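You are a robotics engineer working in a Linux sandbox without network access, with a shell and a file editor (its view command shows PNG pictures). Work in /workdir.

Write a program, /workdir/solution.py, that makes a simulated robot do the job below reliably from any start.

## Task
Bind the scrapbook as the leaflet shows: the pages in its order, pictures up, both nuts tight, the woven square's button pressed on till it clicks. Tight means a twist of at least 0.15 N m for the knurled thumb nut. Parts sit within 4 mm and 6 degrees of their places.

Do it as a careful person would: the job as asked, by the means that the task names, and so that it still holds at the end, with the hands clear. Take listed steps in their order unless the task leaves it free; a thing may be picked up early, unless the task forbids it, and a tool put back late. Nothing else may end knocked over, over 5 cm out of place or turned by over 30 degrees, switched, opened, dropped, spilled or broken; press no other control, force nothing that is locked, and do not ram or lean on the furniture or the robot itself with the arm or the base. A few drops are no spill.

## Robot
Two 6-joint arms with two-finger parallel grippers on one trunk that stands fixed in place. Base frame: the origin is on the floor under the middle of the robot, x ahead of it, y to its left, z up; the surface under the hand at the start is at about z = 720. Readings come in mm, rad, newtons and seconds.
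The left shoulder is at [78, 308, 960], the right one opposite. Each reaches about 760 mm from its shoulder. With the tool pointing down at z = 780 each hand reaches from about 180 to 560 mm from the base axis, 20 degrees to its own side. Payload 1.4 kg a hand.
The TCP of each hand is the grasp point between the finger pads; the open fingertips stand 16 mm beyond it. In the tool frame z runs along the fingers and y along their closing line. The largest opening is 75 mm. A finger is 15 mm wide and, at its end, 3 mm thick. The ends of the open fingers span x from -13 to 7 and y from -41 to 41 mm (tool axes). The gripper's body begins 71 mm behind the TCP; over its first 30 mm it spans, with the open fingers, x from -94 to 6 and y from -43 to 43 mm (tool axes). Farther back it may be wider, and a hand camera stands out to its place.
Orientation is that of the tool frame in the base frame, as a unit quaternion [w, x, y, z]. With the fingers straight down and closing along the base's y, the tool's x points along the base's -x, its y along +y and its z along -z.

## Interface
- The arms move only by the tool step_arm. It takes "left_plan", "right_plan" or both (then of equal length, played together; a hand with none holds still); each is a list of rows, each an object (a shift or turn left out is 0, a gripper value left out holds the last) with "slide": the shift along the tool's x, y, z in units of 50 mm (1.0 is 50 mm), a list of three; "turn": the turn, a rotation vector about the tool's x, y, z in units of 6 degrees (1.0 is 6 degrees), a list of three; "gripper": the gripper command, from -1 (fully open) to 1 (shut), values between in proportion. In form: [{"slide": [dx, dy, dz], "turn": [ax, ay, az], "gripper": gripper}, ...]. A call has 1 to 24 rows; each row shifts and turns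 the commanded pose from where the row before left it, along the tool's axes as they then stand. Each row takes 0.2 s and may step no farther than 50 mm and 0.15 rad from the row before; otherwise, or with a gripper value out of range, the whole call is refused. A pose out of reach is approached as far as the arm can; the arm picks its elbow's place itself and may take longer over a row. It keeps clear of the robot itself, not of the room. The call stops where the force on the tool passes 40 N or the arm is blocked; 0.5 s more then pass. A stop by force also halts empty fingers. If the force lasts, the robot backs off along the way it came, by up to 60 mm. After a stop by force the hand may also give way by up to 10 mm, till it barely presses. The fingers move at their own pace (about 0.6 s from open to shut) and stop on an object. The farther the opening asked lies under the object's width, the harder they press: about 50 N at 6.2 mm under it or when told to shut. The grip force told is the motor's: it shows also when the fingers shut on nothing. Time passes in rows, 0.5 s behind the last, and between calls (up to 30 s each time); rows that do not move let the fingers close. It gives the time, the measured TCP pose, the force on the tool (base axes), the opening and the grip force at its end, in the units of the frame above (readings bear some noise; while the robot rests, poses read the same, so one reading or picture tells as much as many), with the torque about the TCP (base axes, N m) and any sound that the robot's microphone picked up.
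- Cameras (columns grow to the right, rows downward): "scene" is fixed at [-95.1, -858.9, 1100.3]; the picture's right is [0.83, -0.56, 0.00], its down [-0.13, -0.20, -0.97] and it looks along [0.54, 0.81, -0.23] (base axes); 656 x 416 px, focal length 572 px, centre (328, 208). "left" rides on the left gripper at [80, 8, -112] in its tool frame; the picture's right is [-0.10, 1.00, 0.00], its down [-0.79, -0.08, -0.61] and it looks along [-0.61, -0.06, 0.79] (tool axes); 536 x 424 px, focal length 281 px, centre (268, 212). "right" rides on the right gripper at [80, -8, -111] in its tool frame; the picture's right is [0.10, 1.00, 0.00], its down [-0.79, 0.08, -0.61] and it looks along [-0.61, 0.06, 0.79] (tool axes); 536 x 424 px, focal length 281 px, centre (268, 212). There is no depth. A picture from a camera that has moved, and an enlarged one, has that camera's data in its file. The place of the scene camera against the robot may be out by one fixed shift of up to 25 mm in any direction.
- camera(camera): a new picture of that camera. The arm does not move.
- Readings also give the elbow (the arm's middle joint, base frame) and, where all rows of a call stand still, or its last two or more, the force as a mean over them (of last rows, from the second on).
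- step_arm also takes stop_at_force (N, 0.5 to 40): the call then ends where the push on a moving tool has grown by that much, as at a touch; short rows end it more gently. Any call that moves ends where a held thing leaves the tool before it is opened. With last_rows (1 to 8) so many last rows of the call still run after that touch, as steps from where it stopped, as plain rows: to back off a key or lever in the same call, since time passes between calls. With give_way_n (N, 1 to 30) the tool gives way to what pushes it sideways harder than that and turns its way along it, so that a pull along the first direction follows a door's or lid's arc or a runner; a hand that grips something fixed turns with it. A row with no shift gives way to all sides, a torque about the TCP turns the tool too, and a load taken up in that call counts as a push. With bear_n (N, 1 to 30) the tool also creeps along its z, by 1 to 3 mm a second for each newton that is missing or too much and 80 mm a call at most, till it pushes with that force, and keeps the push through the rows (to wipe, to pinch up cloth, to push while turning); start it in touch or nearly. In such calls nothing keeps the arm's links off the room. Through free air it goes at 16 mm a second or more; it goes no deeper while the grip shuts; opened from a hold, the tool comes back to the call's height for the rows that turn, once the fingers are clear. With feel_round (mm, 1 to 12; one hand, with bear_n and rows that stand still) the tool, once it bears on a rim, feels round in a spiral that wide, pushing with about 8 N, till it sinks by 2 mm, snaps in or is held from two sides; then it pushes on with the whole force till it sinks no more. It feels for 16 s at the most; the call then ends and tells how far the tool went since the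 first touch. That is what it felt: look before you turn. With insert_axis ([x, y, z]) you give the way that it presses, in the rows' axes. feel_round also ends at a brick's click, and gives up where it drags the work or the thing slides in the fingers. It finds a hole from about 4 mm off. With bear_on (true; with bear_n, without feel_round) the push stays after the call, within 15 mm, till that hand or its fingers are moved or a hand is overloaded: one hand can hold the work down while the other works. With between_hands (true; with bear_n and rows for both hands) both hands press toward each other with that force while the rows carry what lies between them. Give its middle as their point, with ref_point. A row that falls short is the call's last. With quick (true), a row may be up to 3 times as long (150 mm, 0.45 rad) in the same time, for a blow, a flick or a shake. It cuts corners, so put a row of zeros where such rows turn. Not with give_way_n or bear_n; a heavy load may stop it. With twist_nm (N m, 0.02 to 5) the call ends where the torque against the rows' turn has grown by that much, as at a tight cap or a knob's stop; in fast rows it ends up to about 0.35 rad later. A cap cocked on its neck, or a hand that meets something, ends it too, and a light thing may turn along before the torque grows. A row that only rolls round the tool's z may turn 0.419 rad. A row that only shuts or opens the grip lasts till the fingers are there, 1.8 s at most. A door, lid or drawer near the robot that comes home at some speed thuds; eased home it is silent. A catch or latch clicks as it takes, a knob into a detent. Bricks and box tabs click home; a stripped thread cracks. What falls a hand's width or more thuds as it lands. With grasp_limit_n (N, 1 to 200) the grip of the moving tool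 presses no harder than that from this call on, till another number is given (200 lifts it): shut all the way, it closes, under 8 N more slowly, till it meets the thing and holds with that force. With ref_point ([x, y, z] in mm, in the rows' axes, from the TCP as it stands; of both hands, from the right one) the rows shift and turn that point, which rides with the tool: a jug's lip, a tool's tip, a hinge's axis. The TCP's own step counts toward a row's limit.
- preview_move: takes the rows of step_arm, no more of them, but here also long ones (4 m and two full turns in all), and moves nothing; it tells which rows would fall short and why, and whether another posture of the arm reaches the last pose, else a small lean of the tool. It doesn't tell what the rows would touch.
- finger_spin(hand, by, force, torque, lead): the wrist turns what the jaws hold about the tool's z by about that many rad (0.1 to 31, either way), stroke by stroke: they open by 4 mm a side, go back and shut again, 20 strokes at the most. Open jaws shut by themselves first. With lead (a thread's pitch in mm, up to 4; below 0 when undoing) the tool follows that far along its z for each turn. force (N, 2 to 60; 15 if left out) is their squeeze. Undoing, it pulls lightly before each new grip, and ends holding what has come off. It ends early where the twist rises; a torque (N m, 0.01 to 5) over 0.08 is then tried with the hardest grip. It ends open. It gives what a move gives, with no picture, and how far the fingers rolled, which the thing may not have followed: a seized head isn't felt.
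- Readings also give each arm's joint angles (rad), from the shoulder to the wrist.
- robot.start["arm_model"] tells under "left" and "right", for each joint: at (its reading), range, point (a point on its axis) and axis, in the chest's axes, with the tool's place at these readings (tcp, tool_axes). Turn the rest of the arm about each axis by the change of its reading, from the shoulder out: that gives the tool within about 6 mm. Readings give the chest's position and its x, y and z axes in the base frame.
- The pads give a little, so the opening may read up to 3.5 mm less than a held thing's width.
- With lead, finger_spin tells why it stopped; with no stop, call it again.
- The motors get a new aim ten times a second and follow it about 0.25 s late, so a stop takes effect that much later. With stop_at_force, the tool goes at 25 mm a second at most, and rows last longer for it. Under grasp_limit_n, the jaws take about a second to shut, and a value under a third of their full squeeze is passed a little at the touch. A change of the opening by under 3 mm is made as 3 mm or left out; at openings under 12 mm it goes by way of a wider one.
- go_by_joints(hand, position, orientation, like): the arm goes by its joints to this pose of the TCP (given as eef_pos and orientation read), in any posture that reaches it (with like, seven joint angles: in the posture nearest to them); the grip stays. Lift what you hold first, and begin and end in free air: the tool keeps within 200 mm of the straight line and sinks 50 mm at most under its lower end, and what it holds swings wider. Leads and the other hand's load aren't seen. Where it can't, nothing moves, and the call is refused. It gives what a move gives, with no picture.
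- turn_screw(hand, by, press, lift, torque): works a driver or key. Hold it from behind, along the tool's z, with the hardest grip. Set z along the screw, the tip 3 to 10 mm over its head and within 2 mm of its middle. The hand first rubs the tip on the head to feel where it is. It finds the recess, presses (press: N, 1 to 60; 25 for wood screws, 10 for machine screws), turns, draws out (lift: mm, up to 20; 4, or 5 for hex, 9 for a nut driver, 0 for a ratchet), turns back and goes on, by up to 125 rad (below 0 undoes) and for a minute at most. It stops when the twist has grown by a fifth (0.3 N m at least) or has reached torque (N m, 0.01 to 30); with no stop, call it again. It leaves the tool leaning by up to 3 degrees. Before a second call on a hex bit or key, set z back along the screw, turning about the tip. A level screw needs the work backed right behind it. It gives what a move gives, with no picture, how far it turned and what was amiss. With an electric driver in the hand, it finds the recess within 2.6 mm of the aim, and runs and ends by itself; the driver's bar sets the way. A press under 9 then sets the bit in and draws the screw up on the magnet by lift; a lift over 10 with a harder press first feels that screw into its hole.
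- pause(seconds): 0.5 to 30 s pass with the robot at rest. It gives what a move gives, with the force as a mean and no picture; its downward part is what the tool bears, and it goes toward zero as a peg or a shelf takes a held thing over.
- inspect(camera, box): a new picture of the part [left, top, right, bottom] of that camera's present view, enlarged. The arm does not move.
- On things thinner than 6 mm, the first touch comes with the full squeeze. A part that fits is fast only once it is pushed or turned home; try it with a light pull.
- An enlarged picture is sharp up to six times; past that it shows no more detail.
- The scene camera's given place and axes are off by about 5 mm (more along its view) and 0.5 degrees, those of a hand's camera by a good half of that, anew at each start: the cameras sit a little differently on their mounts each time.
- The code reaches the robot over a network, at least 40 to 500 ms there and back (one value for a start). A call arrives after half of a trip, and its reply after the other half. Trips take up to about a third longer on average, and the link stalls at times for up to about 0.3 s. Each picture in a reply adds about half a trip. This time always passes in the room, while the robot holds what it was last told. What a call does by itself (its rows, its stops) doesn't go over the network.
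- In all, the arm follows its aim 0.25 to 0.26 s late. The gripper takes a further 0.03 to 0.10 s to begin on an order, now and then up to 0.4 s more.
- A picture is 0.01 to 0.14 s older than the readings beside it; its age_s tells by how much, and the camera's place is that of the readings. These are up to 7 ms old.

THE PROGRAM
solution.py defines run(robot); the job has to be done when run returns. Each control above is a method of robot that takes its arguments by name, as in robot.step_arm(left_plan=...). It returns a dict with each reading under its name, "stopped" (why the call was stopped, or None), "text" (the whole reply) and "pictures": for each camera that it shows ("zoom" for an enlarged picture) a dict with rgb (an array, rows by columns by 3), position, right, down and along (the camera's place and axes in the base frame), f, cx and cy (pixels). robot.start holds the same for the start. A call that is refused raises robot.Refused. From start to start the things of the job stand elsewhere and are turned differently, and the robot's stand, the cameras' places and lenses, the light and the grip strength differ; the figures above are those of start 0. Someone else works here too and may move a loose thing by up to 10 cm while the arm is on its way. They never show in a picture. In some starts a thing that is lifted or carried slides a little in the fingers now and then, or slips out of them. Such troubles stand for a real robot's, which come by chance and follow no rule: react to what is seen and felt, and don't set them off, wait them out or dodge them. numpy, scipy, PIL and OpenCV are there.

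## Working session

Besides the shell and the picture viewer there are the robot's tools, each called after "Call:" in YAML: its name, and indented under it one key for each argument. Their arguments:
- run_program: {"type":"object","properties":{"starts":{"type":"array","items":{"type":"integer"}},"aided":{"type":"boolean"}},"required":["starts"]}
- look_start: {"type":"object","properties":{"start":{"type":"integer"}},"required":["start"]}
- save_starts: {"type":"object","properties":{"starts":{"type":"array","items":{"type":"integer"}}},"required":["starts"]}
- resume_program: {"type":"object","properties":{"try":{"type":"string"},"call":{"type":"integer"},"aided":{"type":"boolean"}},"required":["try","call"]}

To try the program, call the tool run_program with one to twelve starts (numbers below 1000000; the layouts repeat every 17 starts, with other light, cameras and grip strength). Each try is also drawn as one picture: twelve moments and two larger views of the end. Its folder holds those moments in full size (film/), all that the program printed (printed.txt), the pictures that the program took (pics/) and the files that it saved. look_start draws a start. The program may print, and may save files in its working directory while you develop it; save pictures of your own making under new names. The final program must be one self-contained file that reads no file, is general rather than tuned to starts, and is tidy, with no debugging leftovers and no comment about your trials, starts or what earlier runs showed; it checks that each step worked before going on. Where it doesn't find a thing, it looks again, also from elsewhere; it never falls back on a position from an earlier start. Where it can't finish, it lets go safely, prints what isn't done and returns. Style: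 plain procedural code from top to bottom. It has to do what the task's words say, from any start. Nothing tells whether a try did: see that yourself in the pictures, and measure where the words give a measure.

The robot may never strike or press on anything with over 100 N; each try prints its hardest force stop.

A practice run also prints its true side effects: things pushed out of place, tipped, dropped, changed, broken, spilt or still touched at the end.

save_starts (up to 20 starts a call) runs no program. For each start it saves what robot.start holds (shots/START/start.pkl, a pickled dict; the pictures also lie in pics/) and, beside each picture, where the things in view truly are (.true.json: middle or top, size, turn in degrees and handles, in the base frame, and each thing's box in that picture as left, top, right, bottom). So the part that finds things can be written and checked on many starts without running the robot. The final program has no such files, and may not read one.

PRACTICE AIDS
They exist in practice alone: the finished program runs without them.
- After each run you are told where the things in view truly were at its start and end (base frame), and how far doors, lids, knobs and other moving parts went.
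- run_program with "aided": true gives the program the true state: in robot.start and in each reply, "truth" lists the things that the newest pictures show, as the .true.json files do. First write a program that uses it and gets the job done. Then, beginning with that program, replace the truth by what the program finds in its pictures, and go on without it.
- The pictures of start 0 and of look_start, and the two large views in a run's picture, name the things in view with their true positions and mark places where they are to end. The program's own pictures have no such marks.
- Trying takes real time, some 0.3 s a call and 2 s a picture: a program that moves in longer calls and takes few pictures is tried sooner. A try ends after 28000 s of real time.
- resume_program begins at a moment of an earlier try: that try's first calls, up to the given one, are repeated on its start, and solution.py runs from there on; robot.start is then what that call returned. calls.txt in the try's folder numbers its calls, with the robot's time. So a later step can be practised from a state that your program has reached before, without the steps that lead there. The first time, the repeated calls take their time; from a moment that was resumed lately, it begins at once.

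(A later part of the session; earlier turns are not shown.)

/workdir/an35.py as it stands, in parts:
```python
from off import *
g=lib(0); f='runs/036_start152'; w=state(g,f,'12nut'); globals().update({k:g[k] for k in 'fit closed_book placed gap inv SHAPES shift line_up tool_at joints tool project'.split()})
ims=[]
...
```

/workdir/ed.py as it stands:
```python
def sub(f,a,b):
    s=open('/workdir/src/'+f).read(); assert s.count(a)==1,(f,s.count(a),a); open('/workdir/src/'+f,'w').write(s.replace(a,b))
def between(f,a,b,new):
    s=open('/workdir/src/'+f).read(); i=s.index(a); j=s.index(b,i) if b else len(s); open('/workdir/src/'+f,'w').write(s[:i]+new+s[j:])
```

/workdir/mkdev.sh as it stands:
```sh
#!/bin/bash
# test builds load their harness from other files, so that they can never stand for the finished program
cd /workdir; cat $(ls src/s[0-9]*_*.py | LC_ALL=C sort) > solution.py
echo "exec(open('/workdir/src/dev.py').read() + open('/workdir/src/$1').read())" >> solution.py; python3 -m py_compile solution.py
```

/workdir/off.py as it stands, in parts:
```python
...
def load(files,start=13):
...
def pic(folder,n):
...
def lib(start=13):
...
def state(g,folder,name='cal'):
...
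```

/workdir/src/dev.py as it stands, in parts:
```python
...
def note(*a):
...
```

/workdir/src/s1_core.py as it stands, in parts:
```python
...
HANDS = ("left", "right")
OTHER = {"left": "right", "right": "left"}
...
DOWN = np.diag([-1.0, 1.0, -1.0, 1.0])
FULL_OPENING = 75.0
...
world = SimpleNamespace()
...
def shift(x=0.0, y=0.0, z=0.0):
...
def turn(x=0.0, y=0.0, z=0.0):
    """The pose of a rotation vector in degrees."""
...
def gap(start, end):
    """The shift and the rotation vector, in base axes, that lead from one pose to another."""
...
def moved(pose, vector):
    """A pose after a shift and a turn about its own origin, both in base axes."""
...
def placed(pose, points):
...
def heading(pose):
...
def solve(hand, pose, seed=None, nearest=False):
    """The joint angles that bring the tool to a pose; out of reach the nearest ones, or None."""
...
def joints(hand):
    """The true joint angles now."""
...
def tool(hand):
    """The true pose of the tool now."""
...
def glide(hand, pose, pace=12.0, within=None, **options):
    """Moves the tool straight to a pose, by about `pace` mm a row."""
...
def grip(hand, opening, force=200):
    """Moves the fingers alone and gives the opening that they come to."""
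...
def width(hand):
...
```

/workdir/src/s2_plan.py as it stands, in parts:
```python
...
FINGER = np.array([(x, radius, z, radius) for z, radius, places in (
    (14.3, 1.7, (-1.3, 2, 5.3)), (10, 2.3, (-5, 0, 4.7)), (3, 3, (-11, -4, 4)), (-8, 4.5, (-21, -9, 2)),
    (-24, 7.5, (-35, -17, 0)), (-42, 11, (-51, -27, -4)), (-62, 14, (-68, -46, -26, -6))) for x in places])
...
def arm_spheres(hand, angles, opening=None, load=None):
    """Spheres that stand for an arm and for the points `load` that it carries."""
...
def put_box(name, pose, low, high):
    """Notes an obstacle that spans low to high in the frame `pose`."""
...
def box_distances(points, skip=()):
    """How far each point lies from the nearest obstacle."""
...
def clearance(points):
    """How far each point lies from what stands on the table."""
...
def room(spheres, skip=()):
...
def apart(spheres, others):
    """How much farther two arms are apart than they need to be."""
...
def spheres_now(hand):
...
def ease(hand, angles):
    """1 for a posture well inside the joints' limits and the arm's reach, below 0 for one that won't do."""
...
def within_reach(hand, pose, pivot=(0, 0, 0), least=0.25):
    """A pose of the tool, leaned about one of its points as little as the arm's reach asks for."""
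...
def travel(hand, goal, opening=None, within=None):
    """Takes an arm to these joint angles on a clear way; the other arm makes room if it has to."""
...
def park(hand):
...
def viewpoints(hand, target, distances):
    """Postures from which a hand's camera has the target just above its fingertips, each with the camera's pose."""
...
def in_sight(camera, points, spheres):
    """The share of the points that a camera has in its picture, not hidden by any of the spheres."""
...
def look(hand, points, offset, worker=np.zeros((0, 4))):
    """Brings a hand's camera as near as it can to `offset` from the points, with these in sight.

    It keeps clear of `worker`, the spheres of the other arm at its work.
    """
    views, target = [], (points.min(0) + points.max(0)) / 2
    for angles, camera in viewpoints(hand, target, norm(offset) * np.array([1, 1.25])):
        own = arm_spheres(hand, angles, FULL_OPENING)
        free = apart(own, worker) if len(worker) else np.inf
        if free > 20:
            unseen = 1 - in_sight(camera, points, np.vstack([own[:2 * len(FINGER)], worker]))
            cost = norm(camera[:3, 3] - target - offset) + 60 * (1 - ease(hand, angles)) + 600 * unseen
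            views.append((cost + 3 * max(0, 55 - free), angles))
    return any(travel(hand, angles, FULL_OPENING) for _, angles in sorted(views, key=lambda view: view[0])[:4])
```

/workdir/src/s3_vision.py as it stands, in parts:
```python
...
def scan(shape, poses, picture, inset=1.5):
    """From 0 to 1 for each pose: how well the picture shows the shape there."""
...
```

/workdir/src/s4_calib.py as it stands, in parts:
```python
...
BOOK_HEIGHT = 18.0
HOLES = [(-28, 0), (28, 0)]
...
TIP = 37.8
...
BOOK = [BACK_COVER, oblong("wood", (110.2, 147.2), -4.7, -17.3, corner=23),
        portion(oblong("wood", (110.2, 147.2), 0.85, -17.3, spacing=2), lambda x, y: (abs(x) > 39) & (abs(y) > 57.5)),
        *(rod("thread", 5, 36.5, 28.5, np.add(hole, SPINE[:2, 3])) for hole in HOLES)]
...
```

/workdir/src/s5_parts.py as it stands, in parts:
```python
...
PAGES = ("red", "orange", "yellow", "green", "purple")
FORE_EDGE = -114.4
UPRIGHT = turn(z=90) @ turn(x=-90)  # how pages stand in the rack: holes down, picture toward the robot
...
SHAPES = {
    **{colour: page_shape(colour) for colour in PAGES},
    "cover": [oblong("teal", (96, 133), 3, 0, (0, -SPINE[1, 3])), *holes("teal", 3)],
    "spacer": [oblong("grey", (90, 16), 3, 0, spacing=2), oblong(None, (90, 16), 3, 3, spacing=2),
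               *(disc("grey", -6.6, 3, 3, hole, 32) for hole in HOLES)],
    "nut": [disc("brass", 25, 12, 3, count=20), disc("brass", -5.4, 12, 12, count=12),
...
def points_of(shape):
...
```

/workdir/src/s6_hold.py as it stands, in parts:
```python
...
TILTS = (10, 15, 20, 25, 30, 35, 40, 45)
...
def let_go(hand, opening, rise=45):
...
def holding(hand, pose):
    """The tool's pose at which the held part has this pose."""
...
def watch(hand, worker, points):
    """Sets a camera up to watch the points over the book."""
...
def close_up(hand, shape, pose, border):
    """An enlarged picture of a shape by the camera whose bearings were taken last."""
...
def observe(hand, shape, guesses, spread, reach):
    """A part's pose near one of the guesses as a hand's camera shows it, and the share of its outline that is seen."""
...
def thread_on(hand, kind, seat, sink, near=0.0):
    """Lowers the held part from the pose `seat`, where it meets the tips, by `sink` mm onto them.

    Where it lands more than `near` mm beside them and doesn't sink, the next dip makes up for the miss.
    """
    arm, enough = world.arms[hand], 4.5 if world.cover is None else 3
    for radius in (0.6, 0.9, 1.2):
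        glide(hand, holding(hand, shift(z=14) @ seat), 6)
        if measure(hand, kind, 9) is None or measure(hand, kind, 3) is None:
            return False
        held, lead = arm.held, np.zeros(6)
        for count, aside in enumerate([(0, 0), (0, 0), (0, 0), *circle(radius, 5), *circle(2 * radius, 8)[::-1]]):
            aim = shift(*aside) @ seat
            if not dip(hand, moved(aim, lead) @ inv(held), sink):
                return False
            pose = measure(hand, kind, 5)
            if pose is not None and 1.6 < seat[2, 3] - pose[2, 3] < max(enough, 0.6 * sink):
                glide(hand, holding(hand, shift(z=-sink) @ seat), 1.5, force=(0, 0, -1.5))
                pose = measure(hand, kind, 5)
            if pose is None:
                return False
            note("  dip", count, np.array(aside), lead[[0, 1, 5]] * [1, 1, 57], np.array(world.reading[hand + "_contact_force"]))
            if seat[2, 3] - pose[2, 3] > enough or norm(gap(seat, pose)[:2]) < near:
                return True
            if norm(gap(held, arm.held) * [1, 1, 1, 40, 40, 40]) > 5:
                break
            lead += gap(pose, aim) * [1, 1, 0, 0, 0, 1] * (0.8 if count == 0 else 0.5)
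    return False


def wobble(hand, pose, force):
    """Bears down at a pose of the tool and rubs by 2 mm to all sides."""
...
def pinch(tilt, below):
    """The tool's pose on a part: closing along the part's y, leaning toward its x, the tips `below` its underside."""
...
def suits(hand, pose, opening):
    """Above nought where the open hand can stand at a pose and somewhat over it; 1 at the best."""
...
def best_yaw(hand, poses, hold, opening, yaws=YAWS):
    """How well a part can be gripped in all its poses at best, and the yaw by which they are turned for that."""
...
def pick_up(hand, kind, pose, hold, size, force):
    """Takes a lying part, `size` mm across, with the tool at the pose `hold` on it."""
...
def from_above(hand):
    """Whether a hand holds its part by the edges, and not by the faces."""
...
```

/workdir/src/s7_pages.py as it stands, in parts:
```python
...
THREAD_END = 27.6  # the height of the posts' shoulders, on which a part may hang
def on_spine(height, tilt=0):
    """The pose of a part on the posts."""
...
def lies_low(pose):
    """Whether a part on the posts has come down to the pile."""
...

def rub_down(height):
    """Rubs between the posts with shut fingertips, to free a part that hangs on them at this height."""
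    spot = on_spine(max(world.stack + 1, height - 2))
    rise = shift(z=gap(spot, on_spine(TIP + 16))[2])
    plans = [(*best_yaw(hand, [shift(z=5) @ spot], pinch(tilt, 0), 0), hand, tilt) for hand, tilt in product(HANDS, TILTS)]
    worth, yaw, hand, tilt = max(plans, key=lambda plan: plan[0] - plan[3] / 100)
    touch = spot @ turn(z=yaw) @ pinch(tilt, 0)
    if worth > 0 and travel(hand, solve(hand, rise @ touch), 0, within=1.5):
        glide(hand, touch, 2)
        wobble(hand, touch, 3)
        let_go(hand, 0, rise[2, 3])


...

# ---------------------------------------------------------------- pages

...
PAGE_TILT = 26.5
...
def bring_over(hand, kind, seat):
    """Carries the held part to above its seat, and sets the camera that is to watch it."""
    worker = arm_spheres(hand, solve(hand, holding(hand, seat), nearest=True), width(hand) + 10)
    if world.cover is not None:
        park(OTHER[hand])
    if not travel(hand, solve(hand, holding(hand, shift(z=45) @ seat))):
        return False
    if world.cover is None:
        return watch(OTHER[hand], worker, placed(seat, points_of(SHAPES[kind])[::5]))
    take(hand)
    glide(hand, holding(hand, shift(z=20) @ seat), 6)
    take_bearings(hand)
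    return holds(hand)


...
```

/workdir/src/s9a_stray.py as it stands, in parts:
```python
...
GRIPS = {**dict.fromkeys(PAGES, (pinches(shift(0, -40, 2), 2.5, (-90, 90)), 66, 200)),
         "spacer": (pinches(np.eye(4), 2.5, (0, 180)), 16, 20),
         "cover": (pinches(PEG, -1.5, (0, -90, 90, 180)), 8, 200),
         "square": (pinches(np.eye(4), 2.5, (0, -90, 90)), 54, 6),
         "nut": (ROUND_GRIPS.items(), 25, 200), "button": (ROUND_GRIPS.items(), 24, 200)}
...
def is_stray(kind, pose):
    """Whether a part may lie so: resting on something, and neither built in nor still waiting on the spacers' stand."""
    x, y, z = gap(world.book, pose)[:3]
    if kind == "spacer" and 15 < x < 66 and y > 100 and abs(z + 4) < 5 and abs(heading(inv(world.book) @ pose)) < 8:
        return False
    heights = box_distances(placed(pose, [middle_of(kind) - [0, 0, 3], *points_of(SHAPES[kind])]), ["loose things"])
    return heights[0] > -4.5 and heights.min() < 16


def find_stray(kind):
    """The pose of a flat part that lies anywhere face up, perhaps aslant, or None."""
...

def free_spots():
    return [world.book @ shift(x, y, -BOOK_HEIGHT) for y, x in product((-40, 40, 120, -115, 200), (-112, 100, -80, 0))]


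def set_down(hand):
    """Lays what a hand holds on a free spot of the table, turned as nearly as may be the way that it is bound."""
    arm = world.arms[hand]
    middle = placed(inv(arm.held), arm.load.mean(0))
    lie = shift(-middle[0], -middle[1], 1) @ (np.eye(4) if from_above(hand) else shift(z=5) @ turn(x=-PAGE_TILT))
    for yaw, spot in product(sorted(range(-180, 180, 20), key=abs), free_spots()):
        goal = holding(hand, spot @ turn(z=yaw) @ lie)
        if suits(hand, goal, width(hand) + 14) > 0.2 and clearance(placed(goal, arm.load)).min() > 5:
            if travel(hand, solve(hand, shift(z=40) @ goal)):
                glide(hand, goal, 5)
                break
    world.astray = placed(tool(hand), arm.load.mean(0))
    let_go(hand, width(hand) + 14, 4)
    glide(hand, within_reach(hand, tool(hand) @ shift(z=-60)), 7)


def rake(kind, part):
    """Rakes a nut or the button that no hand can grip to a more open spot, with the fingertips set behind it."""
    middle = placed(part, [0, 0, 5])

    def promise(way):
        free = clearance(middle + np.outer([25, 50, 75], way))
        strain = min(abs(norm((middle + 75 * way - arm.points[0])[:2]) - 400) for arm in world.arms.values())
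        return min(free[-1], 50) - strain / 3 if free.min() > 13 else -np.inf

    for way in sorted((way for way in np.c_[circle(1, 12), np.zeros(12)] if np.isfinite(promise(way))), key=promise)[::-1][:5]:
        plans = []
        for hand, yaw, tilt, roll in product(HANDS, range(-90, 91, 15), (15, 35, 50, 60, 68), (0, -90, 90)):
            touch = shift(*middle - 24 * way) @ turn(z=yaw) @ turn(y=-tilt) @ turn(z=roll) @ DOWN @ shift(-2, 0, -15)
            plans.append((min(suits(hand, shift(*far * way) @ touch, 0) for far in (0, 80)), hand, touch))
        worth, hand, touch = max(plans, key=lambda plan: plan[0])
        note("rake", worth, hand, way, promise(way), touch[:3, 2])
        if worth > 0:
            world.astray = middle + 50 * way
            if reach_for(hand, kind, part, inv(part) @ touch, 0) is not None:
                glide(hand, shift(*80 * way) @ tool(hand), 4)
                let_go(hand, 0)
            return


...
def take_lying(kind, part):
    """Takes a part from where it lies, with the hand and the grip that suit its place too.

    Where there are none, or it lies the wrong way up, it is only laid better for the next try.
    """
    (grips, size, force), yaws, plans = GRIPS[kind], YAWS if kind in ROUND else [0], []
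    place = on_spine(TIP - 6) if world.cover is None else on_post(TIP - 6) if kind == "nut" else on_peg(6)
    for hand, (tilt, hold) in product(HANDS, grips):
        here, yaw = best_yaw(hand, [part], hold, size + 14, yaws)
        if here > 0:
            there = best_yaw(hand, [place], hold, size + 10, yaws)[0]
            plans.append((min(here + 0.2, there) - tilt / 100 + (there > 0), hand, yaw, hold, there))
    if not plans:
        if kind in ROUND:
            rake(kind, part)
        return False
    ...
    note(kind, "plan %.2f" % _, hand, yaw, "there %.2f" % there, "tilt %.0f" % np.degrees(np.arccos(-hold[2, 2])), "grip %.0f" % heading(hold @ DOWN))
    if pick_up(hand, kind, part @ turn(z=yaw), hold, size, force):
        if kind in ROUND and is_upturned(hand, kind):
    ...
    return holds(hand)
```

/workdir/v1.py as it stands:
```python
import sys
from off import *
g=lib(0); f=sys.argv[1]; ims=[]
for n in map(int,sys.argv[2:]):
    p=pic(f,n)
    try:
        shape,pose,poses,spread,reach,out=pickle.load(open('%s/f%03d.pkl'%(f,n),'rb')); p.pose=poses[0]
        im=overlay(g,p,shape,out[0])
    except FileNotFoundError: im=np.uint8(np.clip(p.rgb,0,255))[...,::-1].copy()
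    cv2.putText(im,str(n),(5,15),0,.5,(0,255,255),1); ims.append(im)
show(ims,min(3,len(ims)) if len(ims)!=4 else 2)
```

```bash
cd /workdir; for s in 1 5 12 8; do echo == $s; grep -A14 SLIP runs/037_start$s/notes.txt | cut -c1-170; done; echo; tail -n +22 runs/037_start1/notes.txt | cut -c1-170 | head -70
```

```text
== 1
 195 p045 SLIP at [ -8.03 -16.95  75.42]
 199 p045 ---- red
 203 p047   bearings 0.54 left [-16. 190. 294.] [-1.54  0.45  1.07 -0.11 -0.49 -0.05]
 206 p048   seen 0.88 [ -1.45   1.91  47.72 -26.86   0.83  -0.29] moved [ 2.02  3.24 -1.12]
 206 p049   seen 0.92 [ -1.46   1.81  47.63 -26.76   0.95  -0.29] moved [-0.01 -0.1  -0.08]
 211 p050   seen 0.92 [ -2.36   4.74  41.08 -24.52  -0.15   0.99] moved [-0.54  0.42  0.94]
 211 p050   dip 0 [0 0] [0. 0. 0.] [-1.1 -0.6  3.4]
 215 p051   seen 0.84 [ -1.62  -4.16  29.06 -26.57   1.47  -0.56] moved [-0.4   0.34 -0.8 ]
 215 p051   dip 1 [0 0] [ 1.92 -4.21 -0.79] [-0.4 -0.5  0.3]
 226 p052 laid 0.92 [-0.86 -6.13  3.75 -1.74  3.43  1.28]
 231 p054   bearings 0.57 left [-13. 149. 213.] [-1.5   1.25  0.73 -0.12  0.01 -0.16]
 231 p055 laid 0.92 [-1.52 -6.55  3.2  -1.84  2.96  1.31]
 242 p057   bearings 0.74 right [  17. -200.  246.] [-0.98  1.62 -0.06  0.34 -0.11  0.05]
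 242 p058 laid 0.80 [-1.71 -4.11  1.32 -3.21  3.41  1.47]
 252 p060   bearings 0.57 left [-14. 147. 213.] [-1.65  1.12  1.   -0.23 -0.07 -0.12]
== 5
 326 p062 SLIP at [ -7.21 -67.91 140.96]
 331 p062 ---- orange
 338 p064   bearings 0.74 left [-85. 171. 294.] [-1.4  -1.16  0.46  0.2  -0.89 -0.06]
 342 p065   seen 0.93 [ -0.29  -0.91  44.92 -27.21   1.41   0.75] moved [ 2.08  2.18 -4.28]
 342 p066   seen 0.93 [ -0.26  -0.99  44.72 -27.4    1.59   0.68] moved [ 0.03 -0.08 -0.2 ]
 347 p067   seen 0.85 [ -0.55   1.6   37.47 -26.25  -0.25   0.08] moved [0.17 0.34 0.32]
 347 p067   dip 0 [0 0] [0. 0. 0.] [-0.4 -3.   3.3]
 351 p068   seen 0.82 [ -0.9   -1.87  29.85 -26.89   0.65  -0.18] moved [-0.48  0.11  0.14]
 351 p068   dip 1 [0 0] [ 0.47 -1.7  -0.11] [-2.4 -1.4  0.6]
 364 p069 laid 0.83 [-0.27 -0.84  0.26 -0.48  0.7   0.59]
 364 p070 checkpoint 03orange call 187
 364 p070 ---- spacer
 373 p072 spacer score 1.00 share 0.95 [ 34.78 216.7   -4.31   0.03  -0.14   0.76]
 381 p074   near 0.88 [ 0.65  1.17 -0.52  0.03 -0.11  0.32]
 388 p074   grip spacer 15.3 18.1
== 12
 246 p056 SLIP at [-3.74 53.56 56.46]
 251 p056 ---- spacer
 255 p058   bearings 0.78 right [ -72. -234.  200.] [ 0.49 -1.1  -0.46  0.1  -0.73 -0.11]
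 257 p059   seen 0.85 [ 0.65 -1.18 45.45 -0.09 -0.26  0.09] moved [ 0.87 -1.59 -6.65]
 257 p060   seen 0.84 [ 0.76 -0.62 45.09 -0.26 -0.24  0.06] moved [ 0.11  0.56 -0.36]
 261 p061   seen 0.88 [-0.23 -0.39 31.72 -0.25  0.42 -0.28] moved [-0.05 -0.52 -0.13]
 261 p061   dip 0 [0 0] [0. 0. 0.] [0.3 0.2 1. ]
 264 p062   seen 0.89 [-0.88  0.6   7.79 -0.03  0.08 -0.08] moved [-0.06  0.35  0.08]
 268 p063 laid 0.86 [-0.46 -0.02 -0.2  -0.66  0.58 -0.42]
 268 p064 checkpoint 02spacer call 156
 268 p064 ---- orange
 272 p066 orange score 0.46 share 0.66 [ -95.19 -225.48   -1.18]
 284 p066   grip orange 3.7 59.2
 284 p066 lifted 3.7 0 [-0.7, 0.5, 3.5] [0. 0. 0. 0. 0. 0.]
 285 p066 lifted 3.7 0.0 [-0.2, -0.6, -1.2] [-0.11  0.19  8.15 -0.08 -0.11  0.15]
--
 312 p070 SLIP at [ -9.5  -20.47  87.56]
 316 p070 ---- orange
 320 p072   bearings 0.83 left [-81. 170. 296.] [-2.26 -2.14  0.41 -0.02 -0.13 -0.12]
 323 p073   seen 0.92 [ -0.9    0.49  49.76 -27.05   0.43  -0.11] moved [ 0.32  1.98 -0.87]
 323 p074   seen 0.93 [ -0.86   0.45  49.76 -27.1    0.52  -0.17] moved [ 0.04 -0.04 -0.01]
 327 p075   seen 0.89 [ -0.62   0.79  35.01 -26.3    0.12   0.14] moved [-0.09  0.28  0.72]
 328 p076   seen 0.84 [ -0.5   -0.96  29.24 -26.78   0.1   -0.  ] moved [-1.01  1.53  0.27]
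 328 p076   dip 0 [0 0] [0. 0. 0.] [0.7 0.9 1.3]
 340 p077 laid 0.84 [-0.37  0.43 -0.29 -0.28  0.07  0.67]
 340 p078 checkpoint 03orange call 203
 340 p078 ---- spacer
 349 p080 spacer score 1.00 share 0.79 [ 37.92 127.24  -5.38   0.08   0.01  -0.21]
 357 p082   near 0.93 [ 2.58  1.81  1.04 -0.01 -0.12  0.36]
 364 p082   grip spacer 15.0 16.6
 375 p084   bearings 0.69 right [  -8. -231.  214.] [-0.18  1.12  1.01 -0.06 -0.45  0.17]
== 8
 286 p065 SLIP at [-10.09 -18.99  82.8 ]
 291 p065 ---- orange
 295 p067   bearings 0.77 left [-44. 186. 295.] [-0.26  1.65  0.04  0.09 -0.61  0.12]
 298 p068   seen 0.88 [ -3.11   0.35  48.97 -26.95   0.87   0.45] moved [-0.92  1.93 -0.88]
 298 p069   seen 0.90 [ -3.17   0.24  48.77 -27.05   0.95   0.42] moved [-0.05 -0.11 -0.2 ]
 302 p070   seen 0.86 [  0.54   0.57  36.8  -25.91   0.18   0.17] moved [-0.37  0.48  0.65]
 302 p070   dip 0 [0 0] [0. 0. 0.] [-3.  -1.6  2.7]
 306 p071   seen 0.88 [ -0.14  -0.65  31.01 -26.14   0.19   0.07] moved [0.04 0.23 0.1 ]
 306 p071   dip 1 [0 0] [-0.41 -0.9  -0.1 ] [-0.9 -1.7  0.9]
 318 p072 laid 0.86 [ 0.41 -1.3   0.86 -0.04  0.33  0.71]
 318 p073 checkpoint 03orange call 187
 318 p073 ---- spacer
 326 p075 spacer score 1.00 share 0.81 [ 36.25 128.58  -4.7    0.08  -0.03  -0.22]
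 335 p077   near 0.95 [ 1.6  -0.37  0.7  -0.02 -0.11  0.15]
 340 p077   grip spacer 15.0 17.9
--
 353 p081 SLIP at [-2.13 51.49 60.68]
 357 p081 LOST left 0.0 15.0
 369 p083   bearings 0.58 right [  41. -151.  199.] [-0.49  1.06  0.19 -0.06 -0.13  0.26]
 369 p084 laid 0.86 [-0.91  0.76 -1.34 -0.67  0.18 -1.38]
 369 p085 checkpoint 04spacer call 222

 226 p052 laid 0.92 [-0.86 -6.13  3.75 -1.74  3.43  1.28]
 231 p054   bearings 0.57 left [-13. 149. 213.] [-1.5   1.25  0.73 -0.12  0.01 -0.16]
 231 p055 laid 0.92 [-1.52 -6.55  3.2  -1.84  2.96  1.31]
 242 p057   bearings 0.74 right [  17. -200.  246.] [-0.98  1.62 -0.06  0.34 -0.11  0.05]
 242 p058 laid 0.80 [-1.71 -4.11  1.32 -3.21  3.41  1.47]
 252 p060   bearings 0.57 left [-14. 147. 213.] [-1.65  1.12  1.   -0.23 -0.07 -0.12]
 252 p061 laid 0.92 [-1.4  -6.56  3.44 -1.79  3.05  1.27]
 252 p061 ---- red
 264 p063 stray red score 0.73 share 0.45 [-2.54 48.91 29.91 21.81  1.32  1.01] True
 264 p064 stray red score 0.57 share 0.39 [  -0.1   -69.67  -25.93    0.85   35.25 -174.93] True
 264 p065 stray red score 0.43 share 0.36 [-2.02 23.52 17.46 23.47  2.13  1.15] False
 264 p066 stray red score 0.43 share 0.31 [ -3.23  19.46 -26.17  11.62  -3.14   0.8 ] False
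 280 p068 stray red score 0.62 share 0.83 [-1.39 46.87  5.6  -1.99  3.81  1.12] True
 280 p068 TRUTH [(array([ -0., -19.,   9.]), -89.0, 4)] [  0. -14.   8.]
 280 p068 red plan 1.90 left 0 there 1.00 tilt 10 grip -90
 307 p070   near 0.83 [-0.04  1.45 -0.05 -1.35  1.12  0.67]
 315 p070   grip red 64.7 53.7
 319 p070 ---- red
 328 p070 ---- red
 340 p072 stray red score 0.61 share 0.89 [-5.43 49.12  3.79 -3.35  2.97  2.19] True
 340 p072 TRUTH [(array([ -2., -18.,   9.]), -88.0, 4)] [ -3. -12.   6.]
 340 p072 red plan 1.90 left 0 there 1.00 tilt 10 grip -90
 368 p074   near 0.82 [-0.03 -1.53  2.3  -1.5   1.19  0.14]
 376 p074   grip red 64.7 53.8
 380 p074 ---- red
 382 p074 ---- red
 391 p074 ---- red
 404 p076 stray red score 0.66 share 0.87 [-6.21 47.91  6.67  0.26 -0.49  1.09] True
 404 p076 TRUTH [(array([ -3., -19.,   9.]), -89.0, 0)] [ -5. -13.   9.]
 404 p076 red plan 1.90 left 0 there 1.00 tilt 10 grip -90
 433 p078   near 0.90 [ 0.65 -1.28 -0.57  0.26 -0.18 -0.28]
 442 p078   grip red 64.7 54.2
 446 p078 ---- red
 448 p078 checkpoint 01red call 234
```

View /workdir/runs/037_start1/film.png

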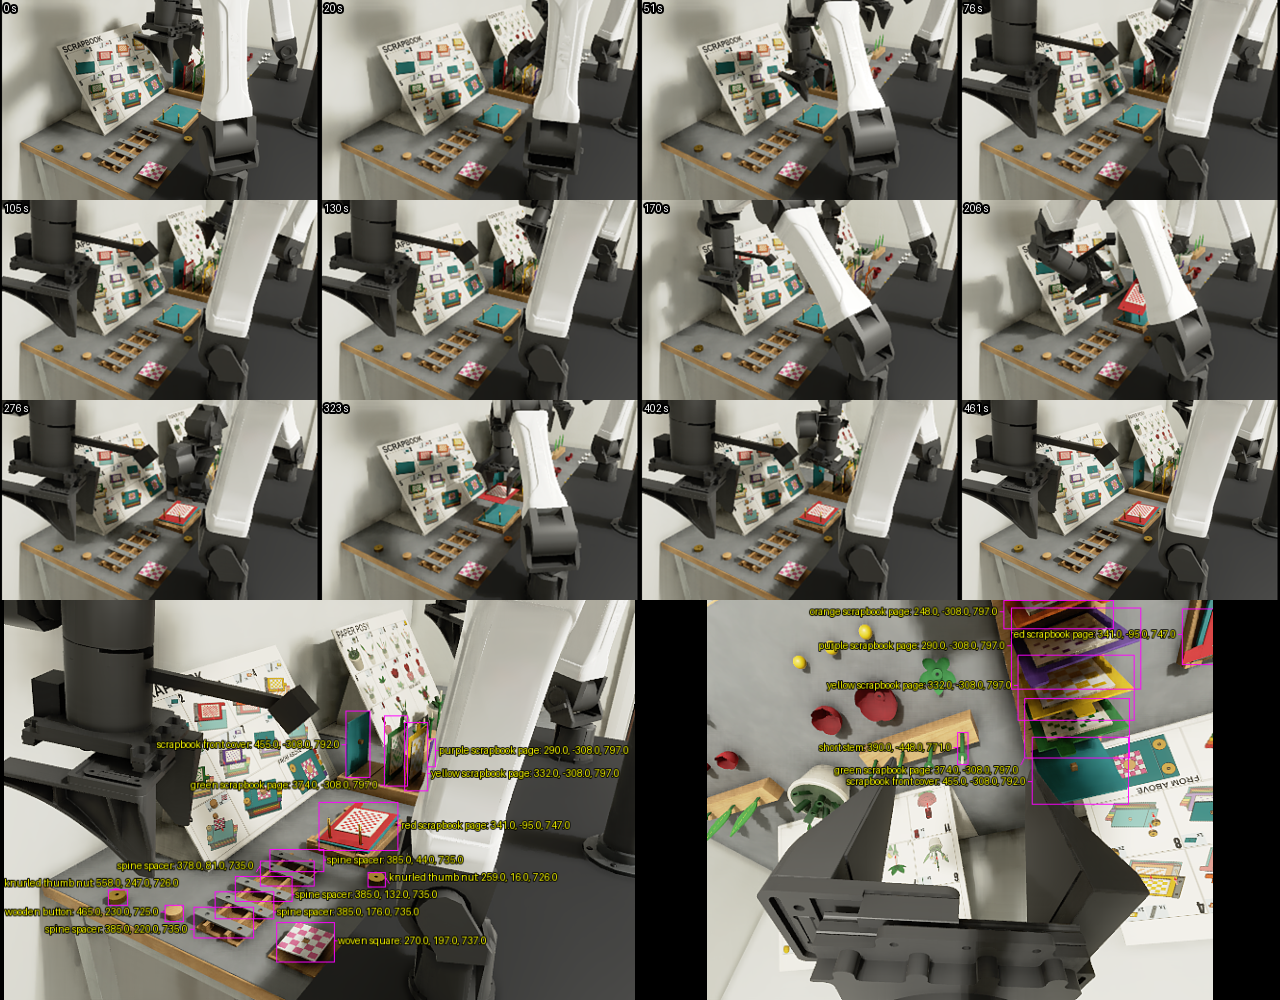

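```bash
cd /workdir && cat > /tmp/e.py <<'E'
from ed import *
sub('s9a_stray.py', '''    if pick_up(hand, kind, part @ turn(z=yaw), hold, size, force):''', '''    park(OTHER[hand])
    if pick_up(hand, kind, part @ turn(z=yaw), hold, size, force):''')
E
PYTHONPATH=. python3 /tmp/e.py
cat > an36.py <<'E'
from off import *
import sys
g=lib(0); globals().update({k:v for k,v in g.items() if k[0]!='_'})
for s in (137,136,139,141,152,148):
    w=state(g,'runs/036_start%d'%s,'00cal'); print('==',s,w.book[:2,3])
    for kind in ('red','spacer','cover'):
        grips,size,_=GRIPS[kind]; seat=on_spine(TIP)
        for hand in HANDS:
            out={}
            for tilt,hold in grips:
                if tilt not in (10,20,30): continue
                th=suits(hand,on_spine(TIP-6)@hold,size+10)
                if th<=0: continue
                worker=np.vstack([arm_spheres(hand,solve(hand,shift(z=z)@seat@hold,nearest=True),size+10) for z in (0,45)])
                points=np.vstack([placed(seat,points_of(SHAPES[kind])[::5]),placed(w.book,points_of(BOOK)[::6])]); eye=OTHER[hand]
                offset=np.array((-30,150,200) if eye=='left' else (20,-150,190)); target=(points.min(0)+points.max(0))/2; res=[]
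                for ds in ([1,1.25],[1.6]):
                    best=0
                    for a,c in viewpoints(eye,target,norm(offset)*np.array(ds)):
                        own=arm_spheres(eye,a,75)
                        if apart(own,worker)>20: best=max(best,in_sight(c,points,np.vstack([own[:2*len(FINGER)],worker])))
                    res.append('%.2f'%best)
                out.setdefault(round(heading(hold@DOWN)),[]).append('%d:'%tilt+'/'.join(res))
            print(kind,hand,out)
E
time python3 an36.py
```

```text
== 137 [344.39 -80.5 ]
red left {-90: ['10:0.00/0.92', '20:0.00/0.98', '30:0.98/0.96']}
red right {90: ['10:0.00/0.96', '20:0.97/0.99', '30:0.97/0.97']}
spacer left {0: ['10:0.95/0.96', '20:0.94/0.96']}
spacer right {0: ['10:0.00/1.00', '20:0.00/1.00']}
cover left {0: ['10:0.00/1.00', '20:0.00/0.91'], -90: ['10:0.00/0.95', '20:0.00/0.98', '30:0.00/0.97']}
cover right {0: ['10:1.00/1.00', '20:0.99/0.99'], 90: ['10:1.00/1.00', '20:1.00/1.00']}
== 136 [ 386.3  -139.05]
red left {-90: ['20:0.00/0.96', '30:0.92/0.99']}
red right {90: ['10:0.00/0.97', '20:0.97/0.99', '30:0.97/0.96']}
spacer left {0: ['10:0.93/1.00', '20:0.94/1.00', '30:0.93/0.96']}
spacer right {0: ['10:0.00/0.94', '20:0.00/0.93', '30:0.00/0.95']}
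cover left {0: ['30:0.00/0.83'], -90: ['30:0.00/0.98']}
cover right {0: ['10:1.00/1.00', '20:0.99/1.00', '30:0.99/1.00'], -90: ['10:0.98/1.00'], 90: ['10:1.00/1.00', '20:1.00/1.00']}
== 139 [399.07  76.7 ]
red left {-90: ['10:0.00/0.96', '20:0.00/0.97', '30:0.97/0.98']}
red right {90: ['10:0.00/0.98', '20:0.97/0.98', '30:0.98/0.98']}
spacer left {0: ['10:0.98/1.00', '20:0.97/0.97', '30:0.94/0.96']}
spacer right {0: ['20:0.00/0.92', '30:0.00/0.98']}
cover left {0: ['10:0.00/0.98', '20:0.00/0.85', '30:0.00/0.86'], -90: ['10:0.00/0.78', '20:0.00/0.98', '30:0.00/0.96']}
cover right {0: ['10:0.99/1.00', '20:0.99/1.00', '30:0.99/0.99'], 90: ['10:1.00/1.00', '20:0.98/0.99']}
== 141 [428.8   74.14]
red left {-90: ['10:0.00/0.95', '20:0.00/0.97', '30:0.97/0.97']}
red right {90: ['20:0.98/0.97', '30:0.98/0.99']}
spacer left {0: ['10:0.96/0.96', '20:0.96/0.96', '30:0.95/0.96']}
spacer right {0: ['30:0.00/0.96']}
cover left {0: ['10:0.00/0.94', '20:0.00/0.84', '30:0.00/0.89'], -90: ['10:0.00/0.80', '20:0.00/0.88', '30:0.00/0.97']}
cover right {0: ['20:0.99/0.99', '30:1.00/1.00'], 90: ['20:0.99/0.98']}
== 152 [509.24 -82.77]
red left {}
red right {-90: ['10:0.00/0.97'], 90: ['10:0.00/0.95', '20:0.97/0.99', '30:0.97/0.97']}
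spacer left {0: ['30:0.93/0.96']}
spacer right {0: ['20:0.00/0.94', '30:0.00/0.96']}
cover left {}
cover right {0: ['10:1.00/1.00', '20:0.99/0.99', '30:0.99/0.99'], -90: ['10:1.00/1.00'], 90: ['10:1.00/1.00', '20:1.00/1.00']}
== 148 [491.02  17.11]
red left {-90: ['10:0.00/0.93', '20:0.00/0.96', '30:0.98/0.96']}
red right {90: ['20:0.97/0.98', '30:0.98/0.99']}
spacer left {0: ['10:0.95/0.96', '20:0.94/0.96', '30:0.96/0.96']}
spacer right {0: ['30:0.00/0.96']}
cover left {0: ['20:0.00/0.86', '30:0.00/0.83'], -90: ['20:0.00/0.92', '30:0.00/0.94']}
cover right {0: ['20:0.99/0.99', '30:0.99/1.00'], 90: ['20:0.98/0.98']}
real	1m18.398s
user	1m18.330s
sys	0m0.097s
```

```bash
cd /workdir && python3 v1.py runs/037_start1 49 50 51 52 57 68
```

```text
(no output)
```

View /tmp/m.png

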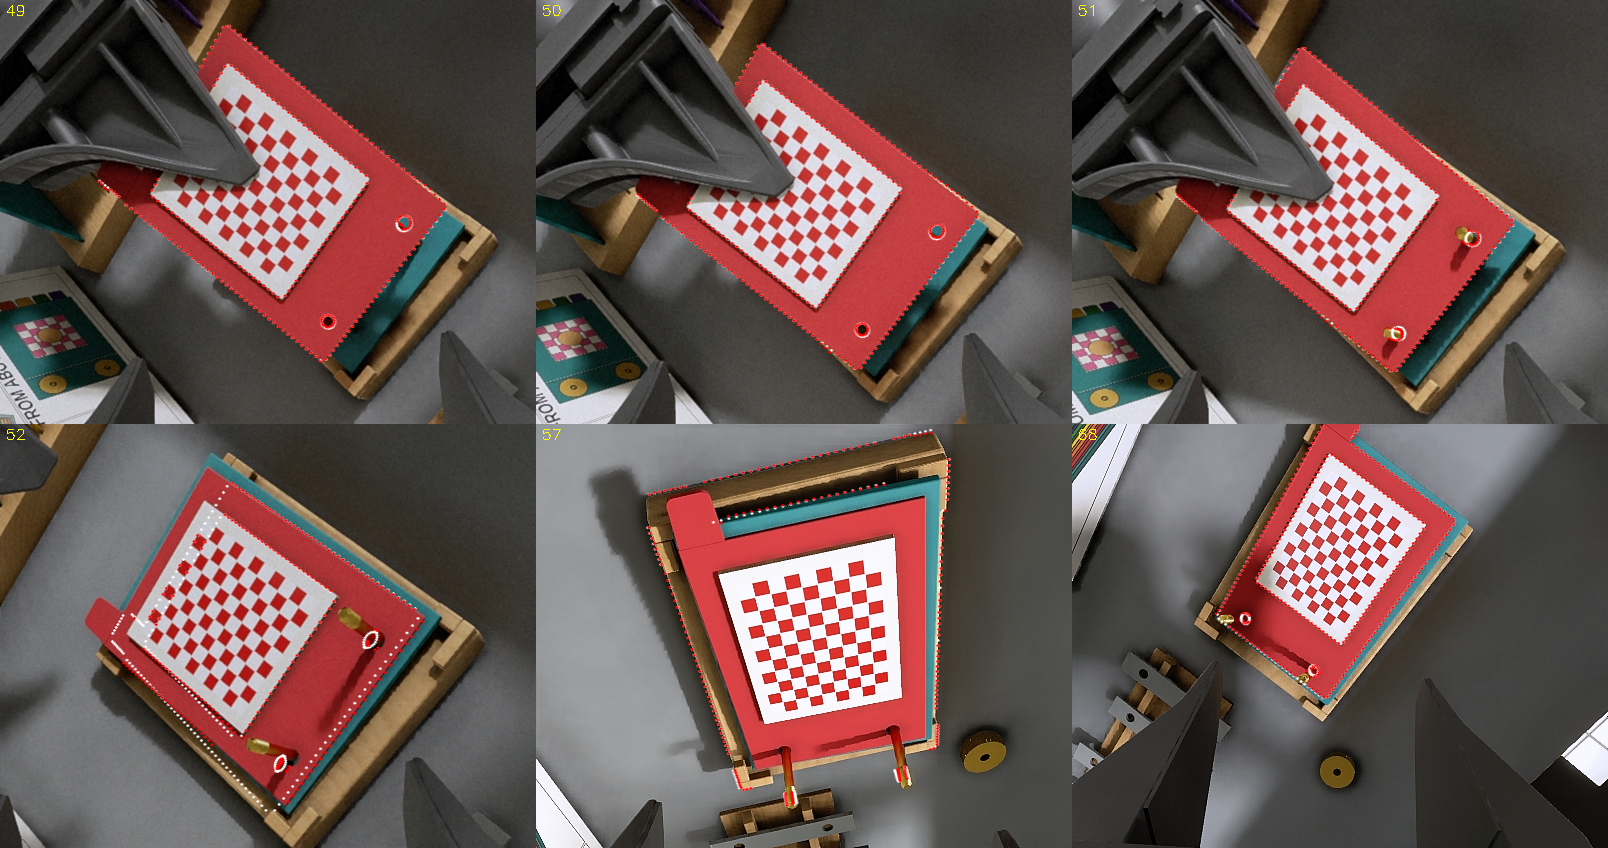

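```bash
cd /workdir && cat > an37.py <<'E'
from off import *
import sys,re
g=lib(0); globals().update({k:v for k,v in g.items() if k[0]!='_'})
X={'orange':-97,'purple':-55,'yellow':-13,'green':29,'red':71}
for f in ['runs/037_start1','runs/036_start137','runs/036_start139','runs/036_start152','runs/037_start8']:
    w=state(g,f,'00cal'); kind=None; print(f); last=None
    for l in open(f+'/notes.txt'):
        if '----' in l: kind=l.split()[-1]
        if ' seen ' in l: last=l
        if kind in PAGES[:3] and ' dip ' in l:
            n=int(l.split()[1][1:]); p=pic(f,n); w.reading=p.reading; w.boxes={}
            for c in PAGES[PAGES.index(kind)+1:]:
                P=w.book@shift(X[c],-225,-1)@UPRIGHT; tab=36-18*PAGES.index(c)
                put_box(c,P,(-45,FORE_EDGE,0),(45,10,2)); put_box(c+'tab',P,(tab-8,FORE_EDGE-18,0),(tab+8,FORE_EDGE,2))
            put_box('cover',w.book@shift(110,-225,-1)@UPRIGHT,(-48,-119,0),(48,10,3))
            S=arm_spheres('right',joints('right'),4); d=box_distances(S[:,:3])-S[:,3]; k=d.argmin()
            near=min(w.boxes,key=lambda b:box_distances(S[k:k+1,:3],set(w.boxes)-{b})[0])
            print(' ',kind,'room %.1f'%d[k],near,placed(inv(tool('right')),S[k,:3]).round(),S[k,3],'tcp',placed(inv(w.book),tool('right')[:3,3]).round(1),last[16:75].strip())
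E
python3 an37.py
```

```text
runs/037_start1
  red room 5.6 yellow [ -44.    0. -166.] 33.0 tcp [ -9.7 -17.3  78.8] 0.92 [ -2.36   4.74  41.08 -24.52  -0.15   0.99] moved [-0
  red room 0.1 yellow [ -44.    0. -140.] 33.0 tcp [-10.1 -25.1  70. ] 0.84 [ -1.62  -4.16  29.06 -26.57   1.47  -0.56] moved [-0
runs/036_start137
  red room 2.7 yellow [ -44.    0. -166.] 33.0 tcp [-10.2 -16.1  70.9] 0.88 [ -1.    -0.    30.53 -26.91   0.05  -0.06] moved [-0
  orange room 4.1 yellow [ -44.    0. -166.] 33.0 tcp [ -9.1 -13.7  75.6] 0.85 [  0.16   2.68  37.99 -25.61  -0.18   0.26] moved [-0
  orange room 0.8 yellow [ -44.   -0. -166.] 33.0 tcp [ -9.9 -17.2  70.2] 0.79 [ -0.75  -1.31  31.08 -26.5    0.53  -0.15] moved [-0
  yellow room 19.6 purple [ -44.    0. -166.] 33.0 tcp [ -9.7 -16.   70.1] 0.88 [ -1.02  -0.48  30.5  -26.82   0.68  -0.13] moved [0.
runs/036_start139
  red room 3.7 yellow [ -44.    0. -166.] 33.0 tcp [ -7.7 -16.4  74.9] 0.92 [  1.35   2.45  38.46 -25.79  -0.53  -0.09] moved [-0
  red room -0.6 yellow [ -44.   -0. -166.] 33.0 tcp [-10.2 -20.1  68.3] 0.85 [ -1.38  -1.87  30.54 -26.77   0.21  -0.29] moved [-0
  orange room 3.4 yellow [ -44.   -0. -166.] 33.0 tcp [ -8.9 -17.5  73.6] 0.86 [ -0.24   0.82  36.58 -26.01  -0.15   0.05] moved [-0
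  orange room -0.2 yellow [ -44.   -0. -166.] 33.0 tcp [ -8.7 -19.9  68.3] 0.91 [  0.16  -1.92  30.1  -26.81   0.13  -0.36] moved [-0
  yellow room 17.6 green [ -44.    0. -140.] 33.0 tcp [ -7.2 -17.3  73.4] 0.93 [  0.2    1.09  36.95 -26.08  -0.53   0.25] moved [0.
  yellow room 15.5 green [ -44.    0. -140.] 33.0 tcp [ -8.3 -19.7  68.1] 0.91 [ -0.86  -1.63  30.94 -26.5    0.26  -0.15] moved [-0
runs/036_start152
  red room 7.0 green [ -44.    0. -166.] 33.0 tcp [ -8.1 -17.4  71.6] 0.91 [ -0.78   0.39  31.5  -26.74   0.36  -0.06] moved [-0
  orange room 7.0 yellow [ -44.    0. -166.] 33.0 tcp [ -7.5 -15.3  76.3] 0.91 [  0.     0.89  37.73 -25.91  -0.12   0.02] moved [-0
  orange room 3.2 yellow [ -44.   -0. -166.] 33.0 tcp [ -8.2 -16.8  70.8] 0.85 [ -1.61  -0.72  31.22 -26.5    0.51   0.16] moved [-0
  yellow room 21.8 green [ -44.    0. -140.] 33.0 tcp [ -6.8 -15.3  76.4] 0.94 [  0.39  -0.58  36.97 -25.72  -0.4    0.12] moved [ 0
  yellow room 21.1 green [ -44.   -0. -140.] 33.0 tcp [ -7.  -16.2  74.5] 0.88 [  0.59  -1.59  34.89 -25.99  -0.23  -0.  ] moved [0.
  yellow room 22.9 green [ -44.   -0. -140.] 33.0 tcp [ -5.3 -13.   76.7] 0.92 [  1.79   1.68  37.25 -25.74  -0.48   0.08] moved [-0
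  yellow room 21.8 green [ -44.   -0. -140.] 33.0 tcp [ -7.6 -15.5  76.6] 0.92 [ -0.55  -0.95  37.02 -25.63   0.08   0.19] moved [ 0
  yellow room 23.8 green [ -44.    0. -140.] 33.0 tcp [ -7.1 -14.4  77.6] 0.93 [  0.39   0.15  37.43 -25.84  -0.06  -0.03] moved [-0
  yellow room 19.0 green [ -44.    0. -140.] 33.0 tcp [ -8.3 -16.1  63.6] 0.91 [ -1.21  -2.22  21.48 -27.34   0.99  -0.05] moved [-0
runs/037_start8
  red room 0.6 yellow [ -44.    0. -166.] 33.0 tcp [ -8.7 -20.8  69.2] 0.86 [ -1.8    0.11  30.59 -26.61   0.55   0.15] moved [-0
  orange room 3.8 yellow [ -44.    0. -166.] 33.0 tcp [ -6.  -18.6  73.9] 0.86 [  0.54   0.57  36.8  -25.91   0.18   0.17] moved [-0
  orange room -0.0 yellow [ -44.   -0. -166.] 33.0 tcp [ -6.8 -19.7  68.7] 0.88 [ -0.14  -0.65  31.01 -26.14   0.19   0.07] moved [0.
```

```bash
cd /workdir && cat > /tmp/e.py <<'E'
from ed import *
between('s2_plan.py', '''    views, target = [], (points.min(0)''', None, '''    target = (points.min(0) + points.max(0)) / 2
    for scales in ((1, 1.25), (1.6,)):
        views = []
        for angles, camera in viewpoints(hand, target, norm(offset) * np.array(scales)):
            own = arm_spheres(hand, angles, FULL_OPENING)
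            free = apart(own, worker) if len(worker) else np.inf
            if free > 20:
                unseen = 1 - in_sight(camera, points, np.vstack([own[:2 * len(FINGER)], worker]))
                cost = norm(camera[:3, 3] - target - offset) + 60 * (1 - ease(hand, angles)) + 600 * unseen
                views.append((cost + 3 * max(0, 55 - free), angles))
        if any(travel(hand, angles, FULL_OPENING) for _, angles in sorted(views, key=lambda view: view[0])[:4]):
            return True
    return False


''')
sub('s6_hold.py', '''lead += gap(pose, aim) * [1, 1, 0, 0, 0, 1] * (0.8 if count == 0 else 0.5)''',
 '''lead += np.clip(gap(pose, aim) * [1, 1, 0, 0, 0, 1] * (0.8 if count == 0 else 0.5), -2.2, 2.2)''')
sub('s7_pages.py', '''        return False
    grip(hand, FULL_OPENING)
''', '''        return False
    if norm(gap(holding(hand, seat), tool(hand))[:2]) > 2.5:
        note("  recentre", gap(holding(hand, seat), tool(hand))[:3])
        glide(hand, holding(hand, shift(z=-7) @ seat), 1.5)
    grip(hand, FULL_OPENING)
''')
between('s7_pages.py', 'def rub_down', '# ---------------------------------------------------------------- pages', '''def come_over(spot, opening):
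    """Brings the better placed hand over a spot among the posts. Gives it and its pose with the tips on that spot."""
    rise = shift(z=gap(spot, on_spine(TIP + 16))[2])
    plans = [(*best_yaw(hand, [shift(z=5) @ spot], pinch(tilt, 0), opening), hand, tilt) for hand, tilt in product(HANDS, TILTS)]
    worth, yaw, hand, tilt = max(plans, key=lambda plan: plan[0] - plan[3] / 100)
    touch = spot @ turn(z=yaw) @ shift(-3) @ pinch(tilt, 0)
    park(OTHER[hand])
    return (hand, touch) if worth > 0 and travel(hand, solve(hand, rise @ touch), opening, within=1.5) else (None, None)


def rub_down(height):
    """Rubs between the posts with shut fingertips, to free a part that hangs on them at this height."""
    hand, touch = come_over(on_spine(max(world.stack + 1, height - 2)), 0)
    if hand:
        glide(hand, touch, 2)
        wobble(hand, touch, 3)
        let_go(hand, 0, TIP + 16 - world.stack)


def seat_book(pose):
    """Takes the book by a post and moves it back into its jig, where a part on the posts shows it to be out."""
    post = on_spine(TIP - 7) @ shift(*HOLES[0])
    away = gap(on_spine(world.stack) @ shift(*HOLES[0]), pose @ shift(*HOLES[0]) @ shift(z=TIP - 7 - world.stack)) * [1, 1, 0, 0, 0, 0]
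    hand, touch = come_over(moved(post, away), 24)
    note("seat book", hand, away)
    if hand:
        glide(hand, touch, 3, within=1.5)
        grip(hand, 0, 8)
        glide(hand, moved(touch, -away), 1, within=1)
        let_go(hand, 24, 25)


def seen_on_posts(eye, kind):
    """The pose of a part that a camera shows threaded on the posts, on the pile or hanging above it; or None."""
    shape, rest = SHAPES[kind], on_spine(world.stack)
    hung = on_spine(THREAD_END, 0 if kind == "spacer" else np.degrees((THREAD_END - world.stack) / FORE_EDGE))
    pose, share = observe(eye, shape, [rest, hung], (1, 1, 3, 2, 2, 1), 5)
    note("laid %.2f" % share, gap(rest, pose) * [1, 1, 1, 57, 57, 57])
    leeway = 9 if share > 0.75 and gap(rest, pose)[2] < 7 else 3.5
    if share > 0.58 and norm(gap(rest, pose)[:2]) < leeway and scan(shape, pose[None], close_up(eye, shape, pose, 8))[0] > 0.4:
        return pose
    return None


def joins_pile(hand, kind):
    """Checks that the part just let go lies on the pile, sets right what doesn't, and counts the part in."""
    rest, eye, watching, unseen = on_spine(world.stack), OTHER[hand], world.astray is None, 0
    for count in range(9):
        pose = seen_on_posts(eye, kind) if watching else None
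        if pose is None:
            unseen += 1
            eye = OTHER[eye] if count else eye
            if unseen == 4:
                world.astray = rest[:3, 3]
                break
        elif norm(gap(rest, pose)[:2]) > 3.5:
            if count:
                seat_book(pose)
        elif lies_low(pose):
            if kind == "cover":
                world.cover = shift(*gap(rest, pose)[:2]) @ rest @ turn(z=heading(inv(rest) @ pose))
            world.stack += 1.85 if kind in PAGES else 3
            put_box("book", world.book, (-48, -80, 0), (48, 67, world.stack))
            return True
        elif count:
            rub_down(gap(world.book, pose)[2])
        park(OTHER[eye])
        watching = watch(eye, np.zeros((0, 4)), placed(rest, points_of(SHAPES[kind])[::5]))
    return False


''')
between('s9a_stray.py', 'def free_spots', 'def rake', '''def free_spots():
    return [world.book @ shift(x, y, -BOOK_HEIGHT) for x, y in product((-112, 100, -80, -135, 0), (-40, 40, 120, -115, 170))]


def set_down(hand):
    """Lays what a hand holds on a free spot of the table, turned as nearly as may be the way that it is bound.

    Where no spot suits, it is lowered onto what lies under it.
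    """
    arm = world.arms[hand]
    middle = placed(inv(arm.held), arm.load.mean(0))
    lie = shift(-middle[0], -middle[1], 1) @ (np.eye(4) if from_above(hand) else shift(z=5) @ turn(x=-PAGE_TILT))
    for yaw, spot in product(sorted(range(-180, 180, 20), key=abs), free_spots()):
        goal = holding(hand, spot @ turn(z=yaw) @ lie)
        if clearance(placed(goal, arm.load)).min() > 5 and suits(hand, goal, width(hand) + 14) > 0.2:
            if travel(hand, solve(hand, shift(z=40) @ goal)):
                break
    else:
        goal, spheres = tool(hand), spheres_now(hand)
        while room(spheres, ["loose things"]) > 2:
            goal, spheres = shift(z=-2) @ goal, spheres - [0, 0, 2, 0]
    note("set down", gap(world.book, goal @ arm.held) * [1, 1, 1, 57, 57, 57])
    glide(hand, goal, 5)
    world.astray = placed(tool(hand), arm.load.mean(0))
    let_go(hand, width(hand) + 14, 4)
    glide(hand, within_reach(hand, tool(hand) @ shift(z=-60)), 7)


''')
E
PYTHONPATH=. python3 /tmp/e.py; git diff --no-index --stat src_bak_036 src | tail -8; grep -h "laid" runs/036_start*/notes.txt | awk '{gsub(/[\[\]]/," "); d=sqrt($5*$5+$6*$6); if (d>2.2 || $4<0.7 || $7>2) print}' | head -40
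```

```text
 388 p079 laid 0.84   1.16  0.08 18.87  0.52 -0.15 -0.14 
 394 p083 laid 0.86   0.07  0.26 19.24  0.74 -1.02  0.07 
 635 p127 laid 0.87  -1.3  -2.48  0.94  0.09  0.14  0.12 bash: git: command not found
```

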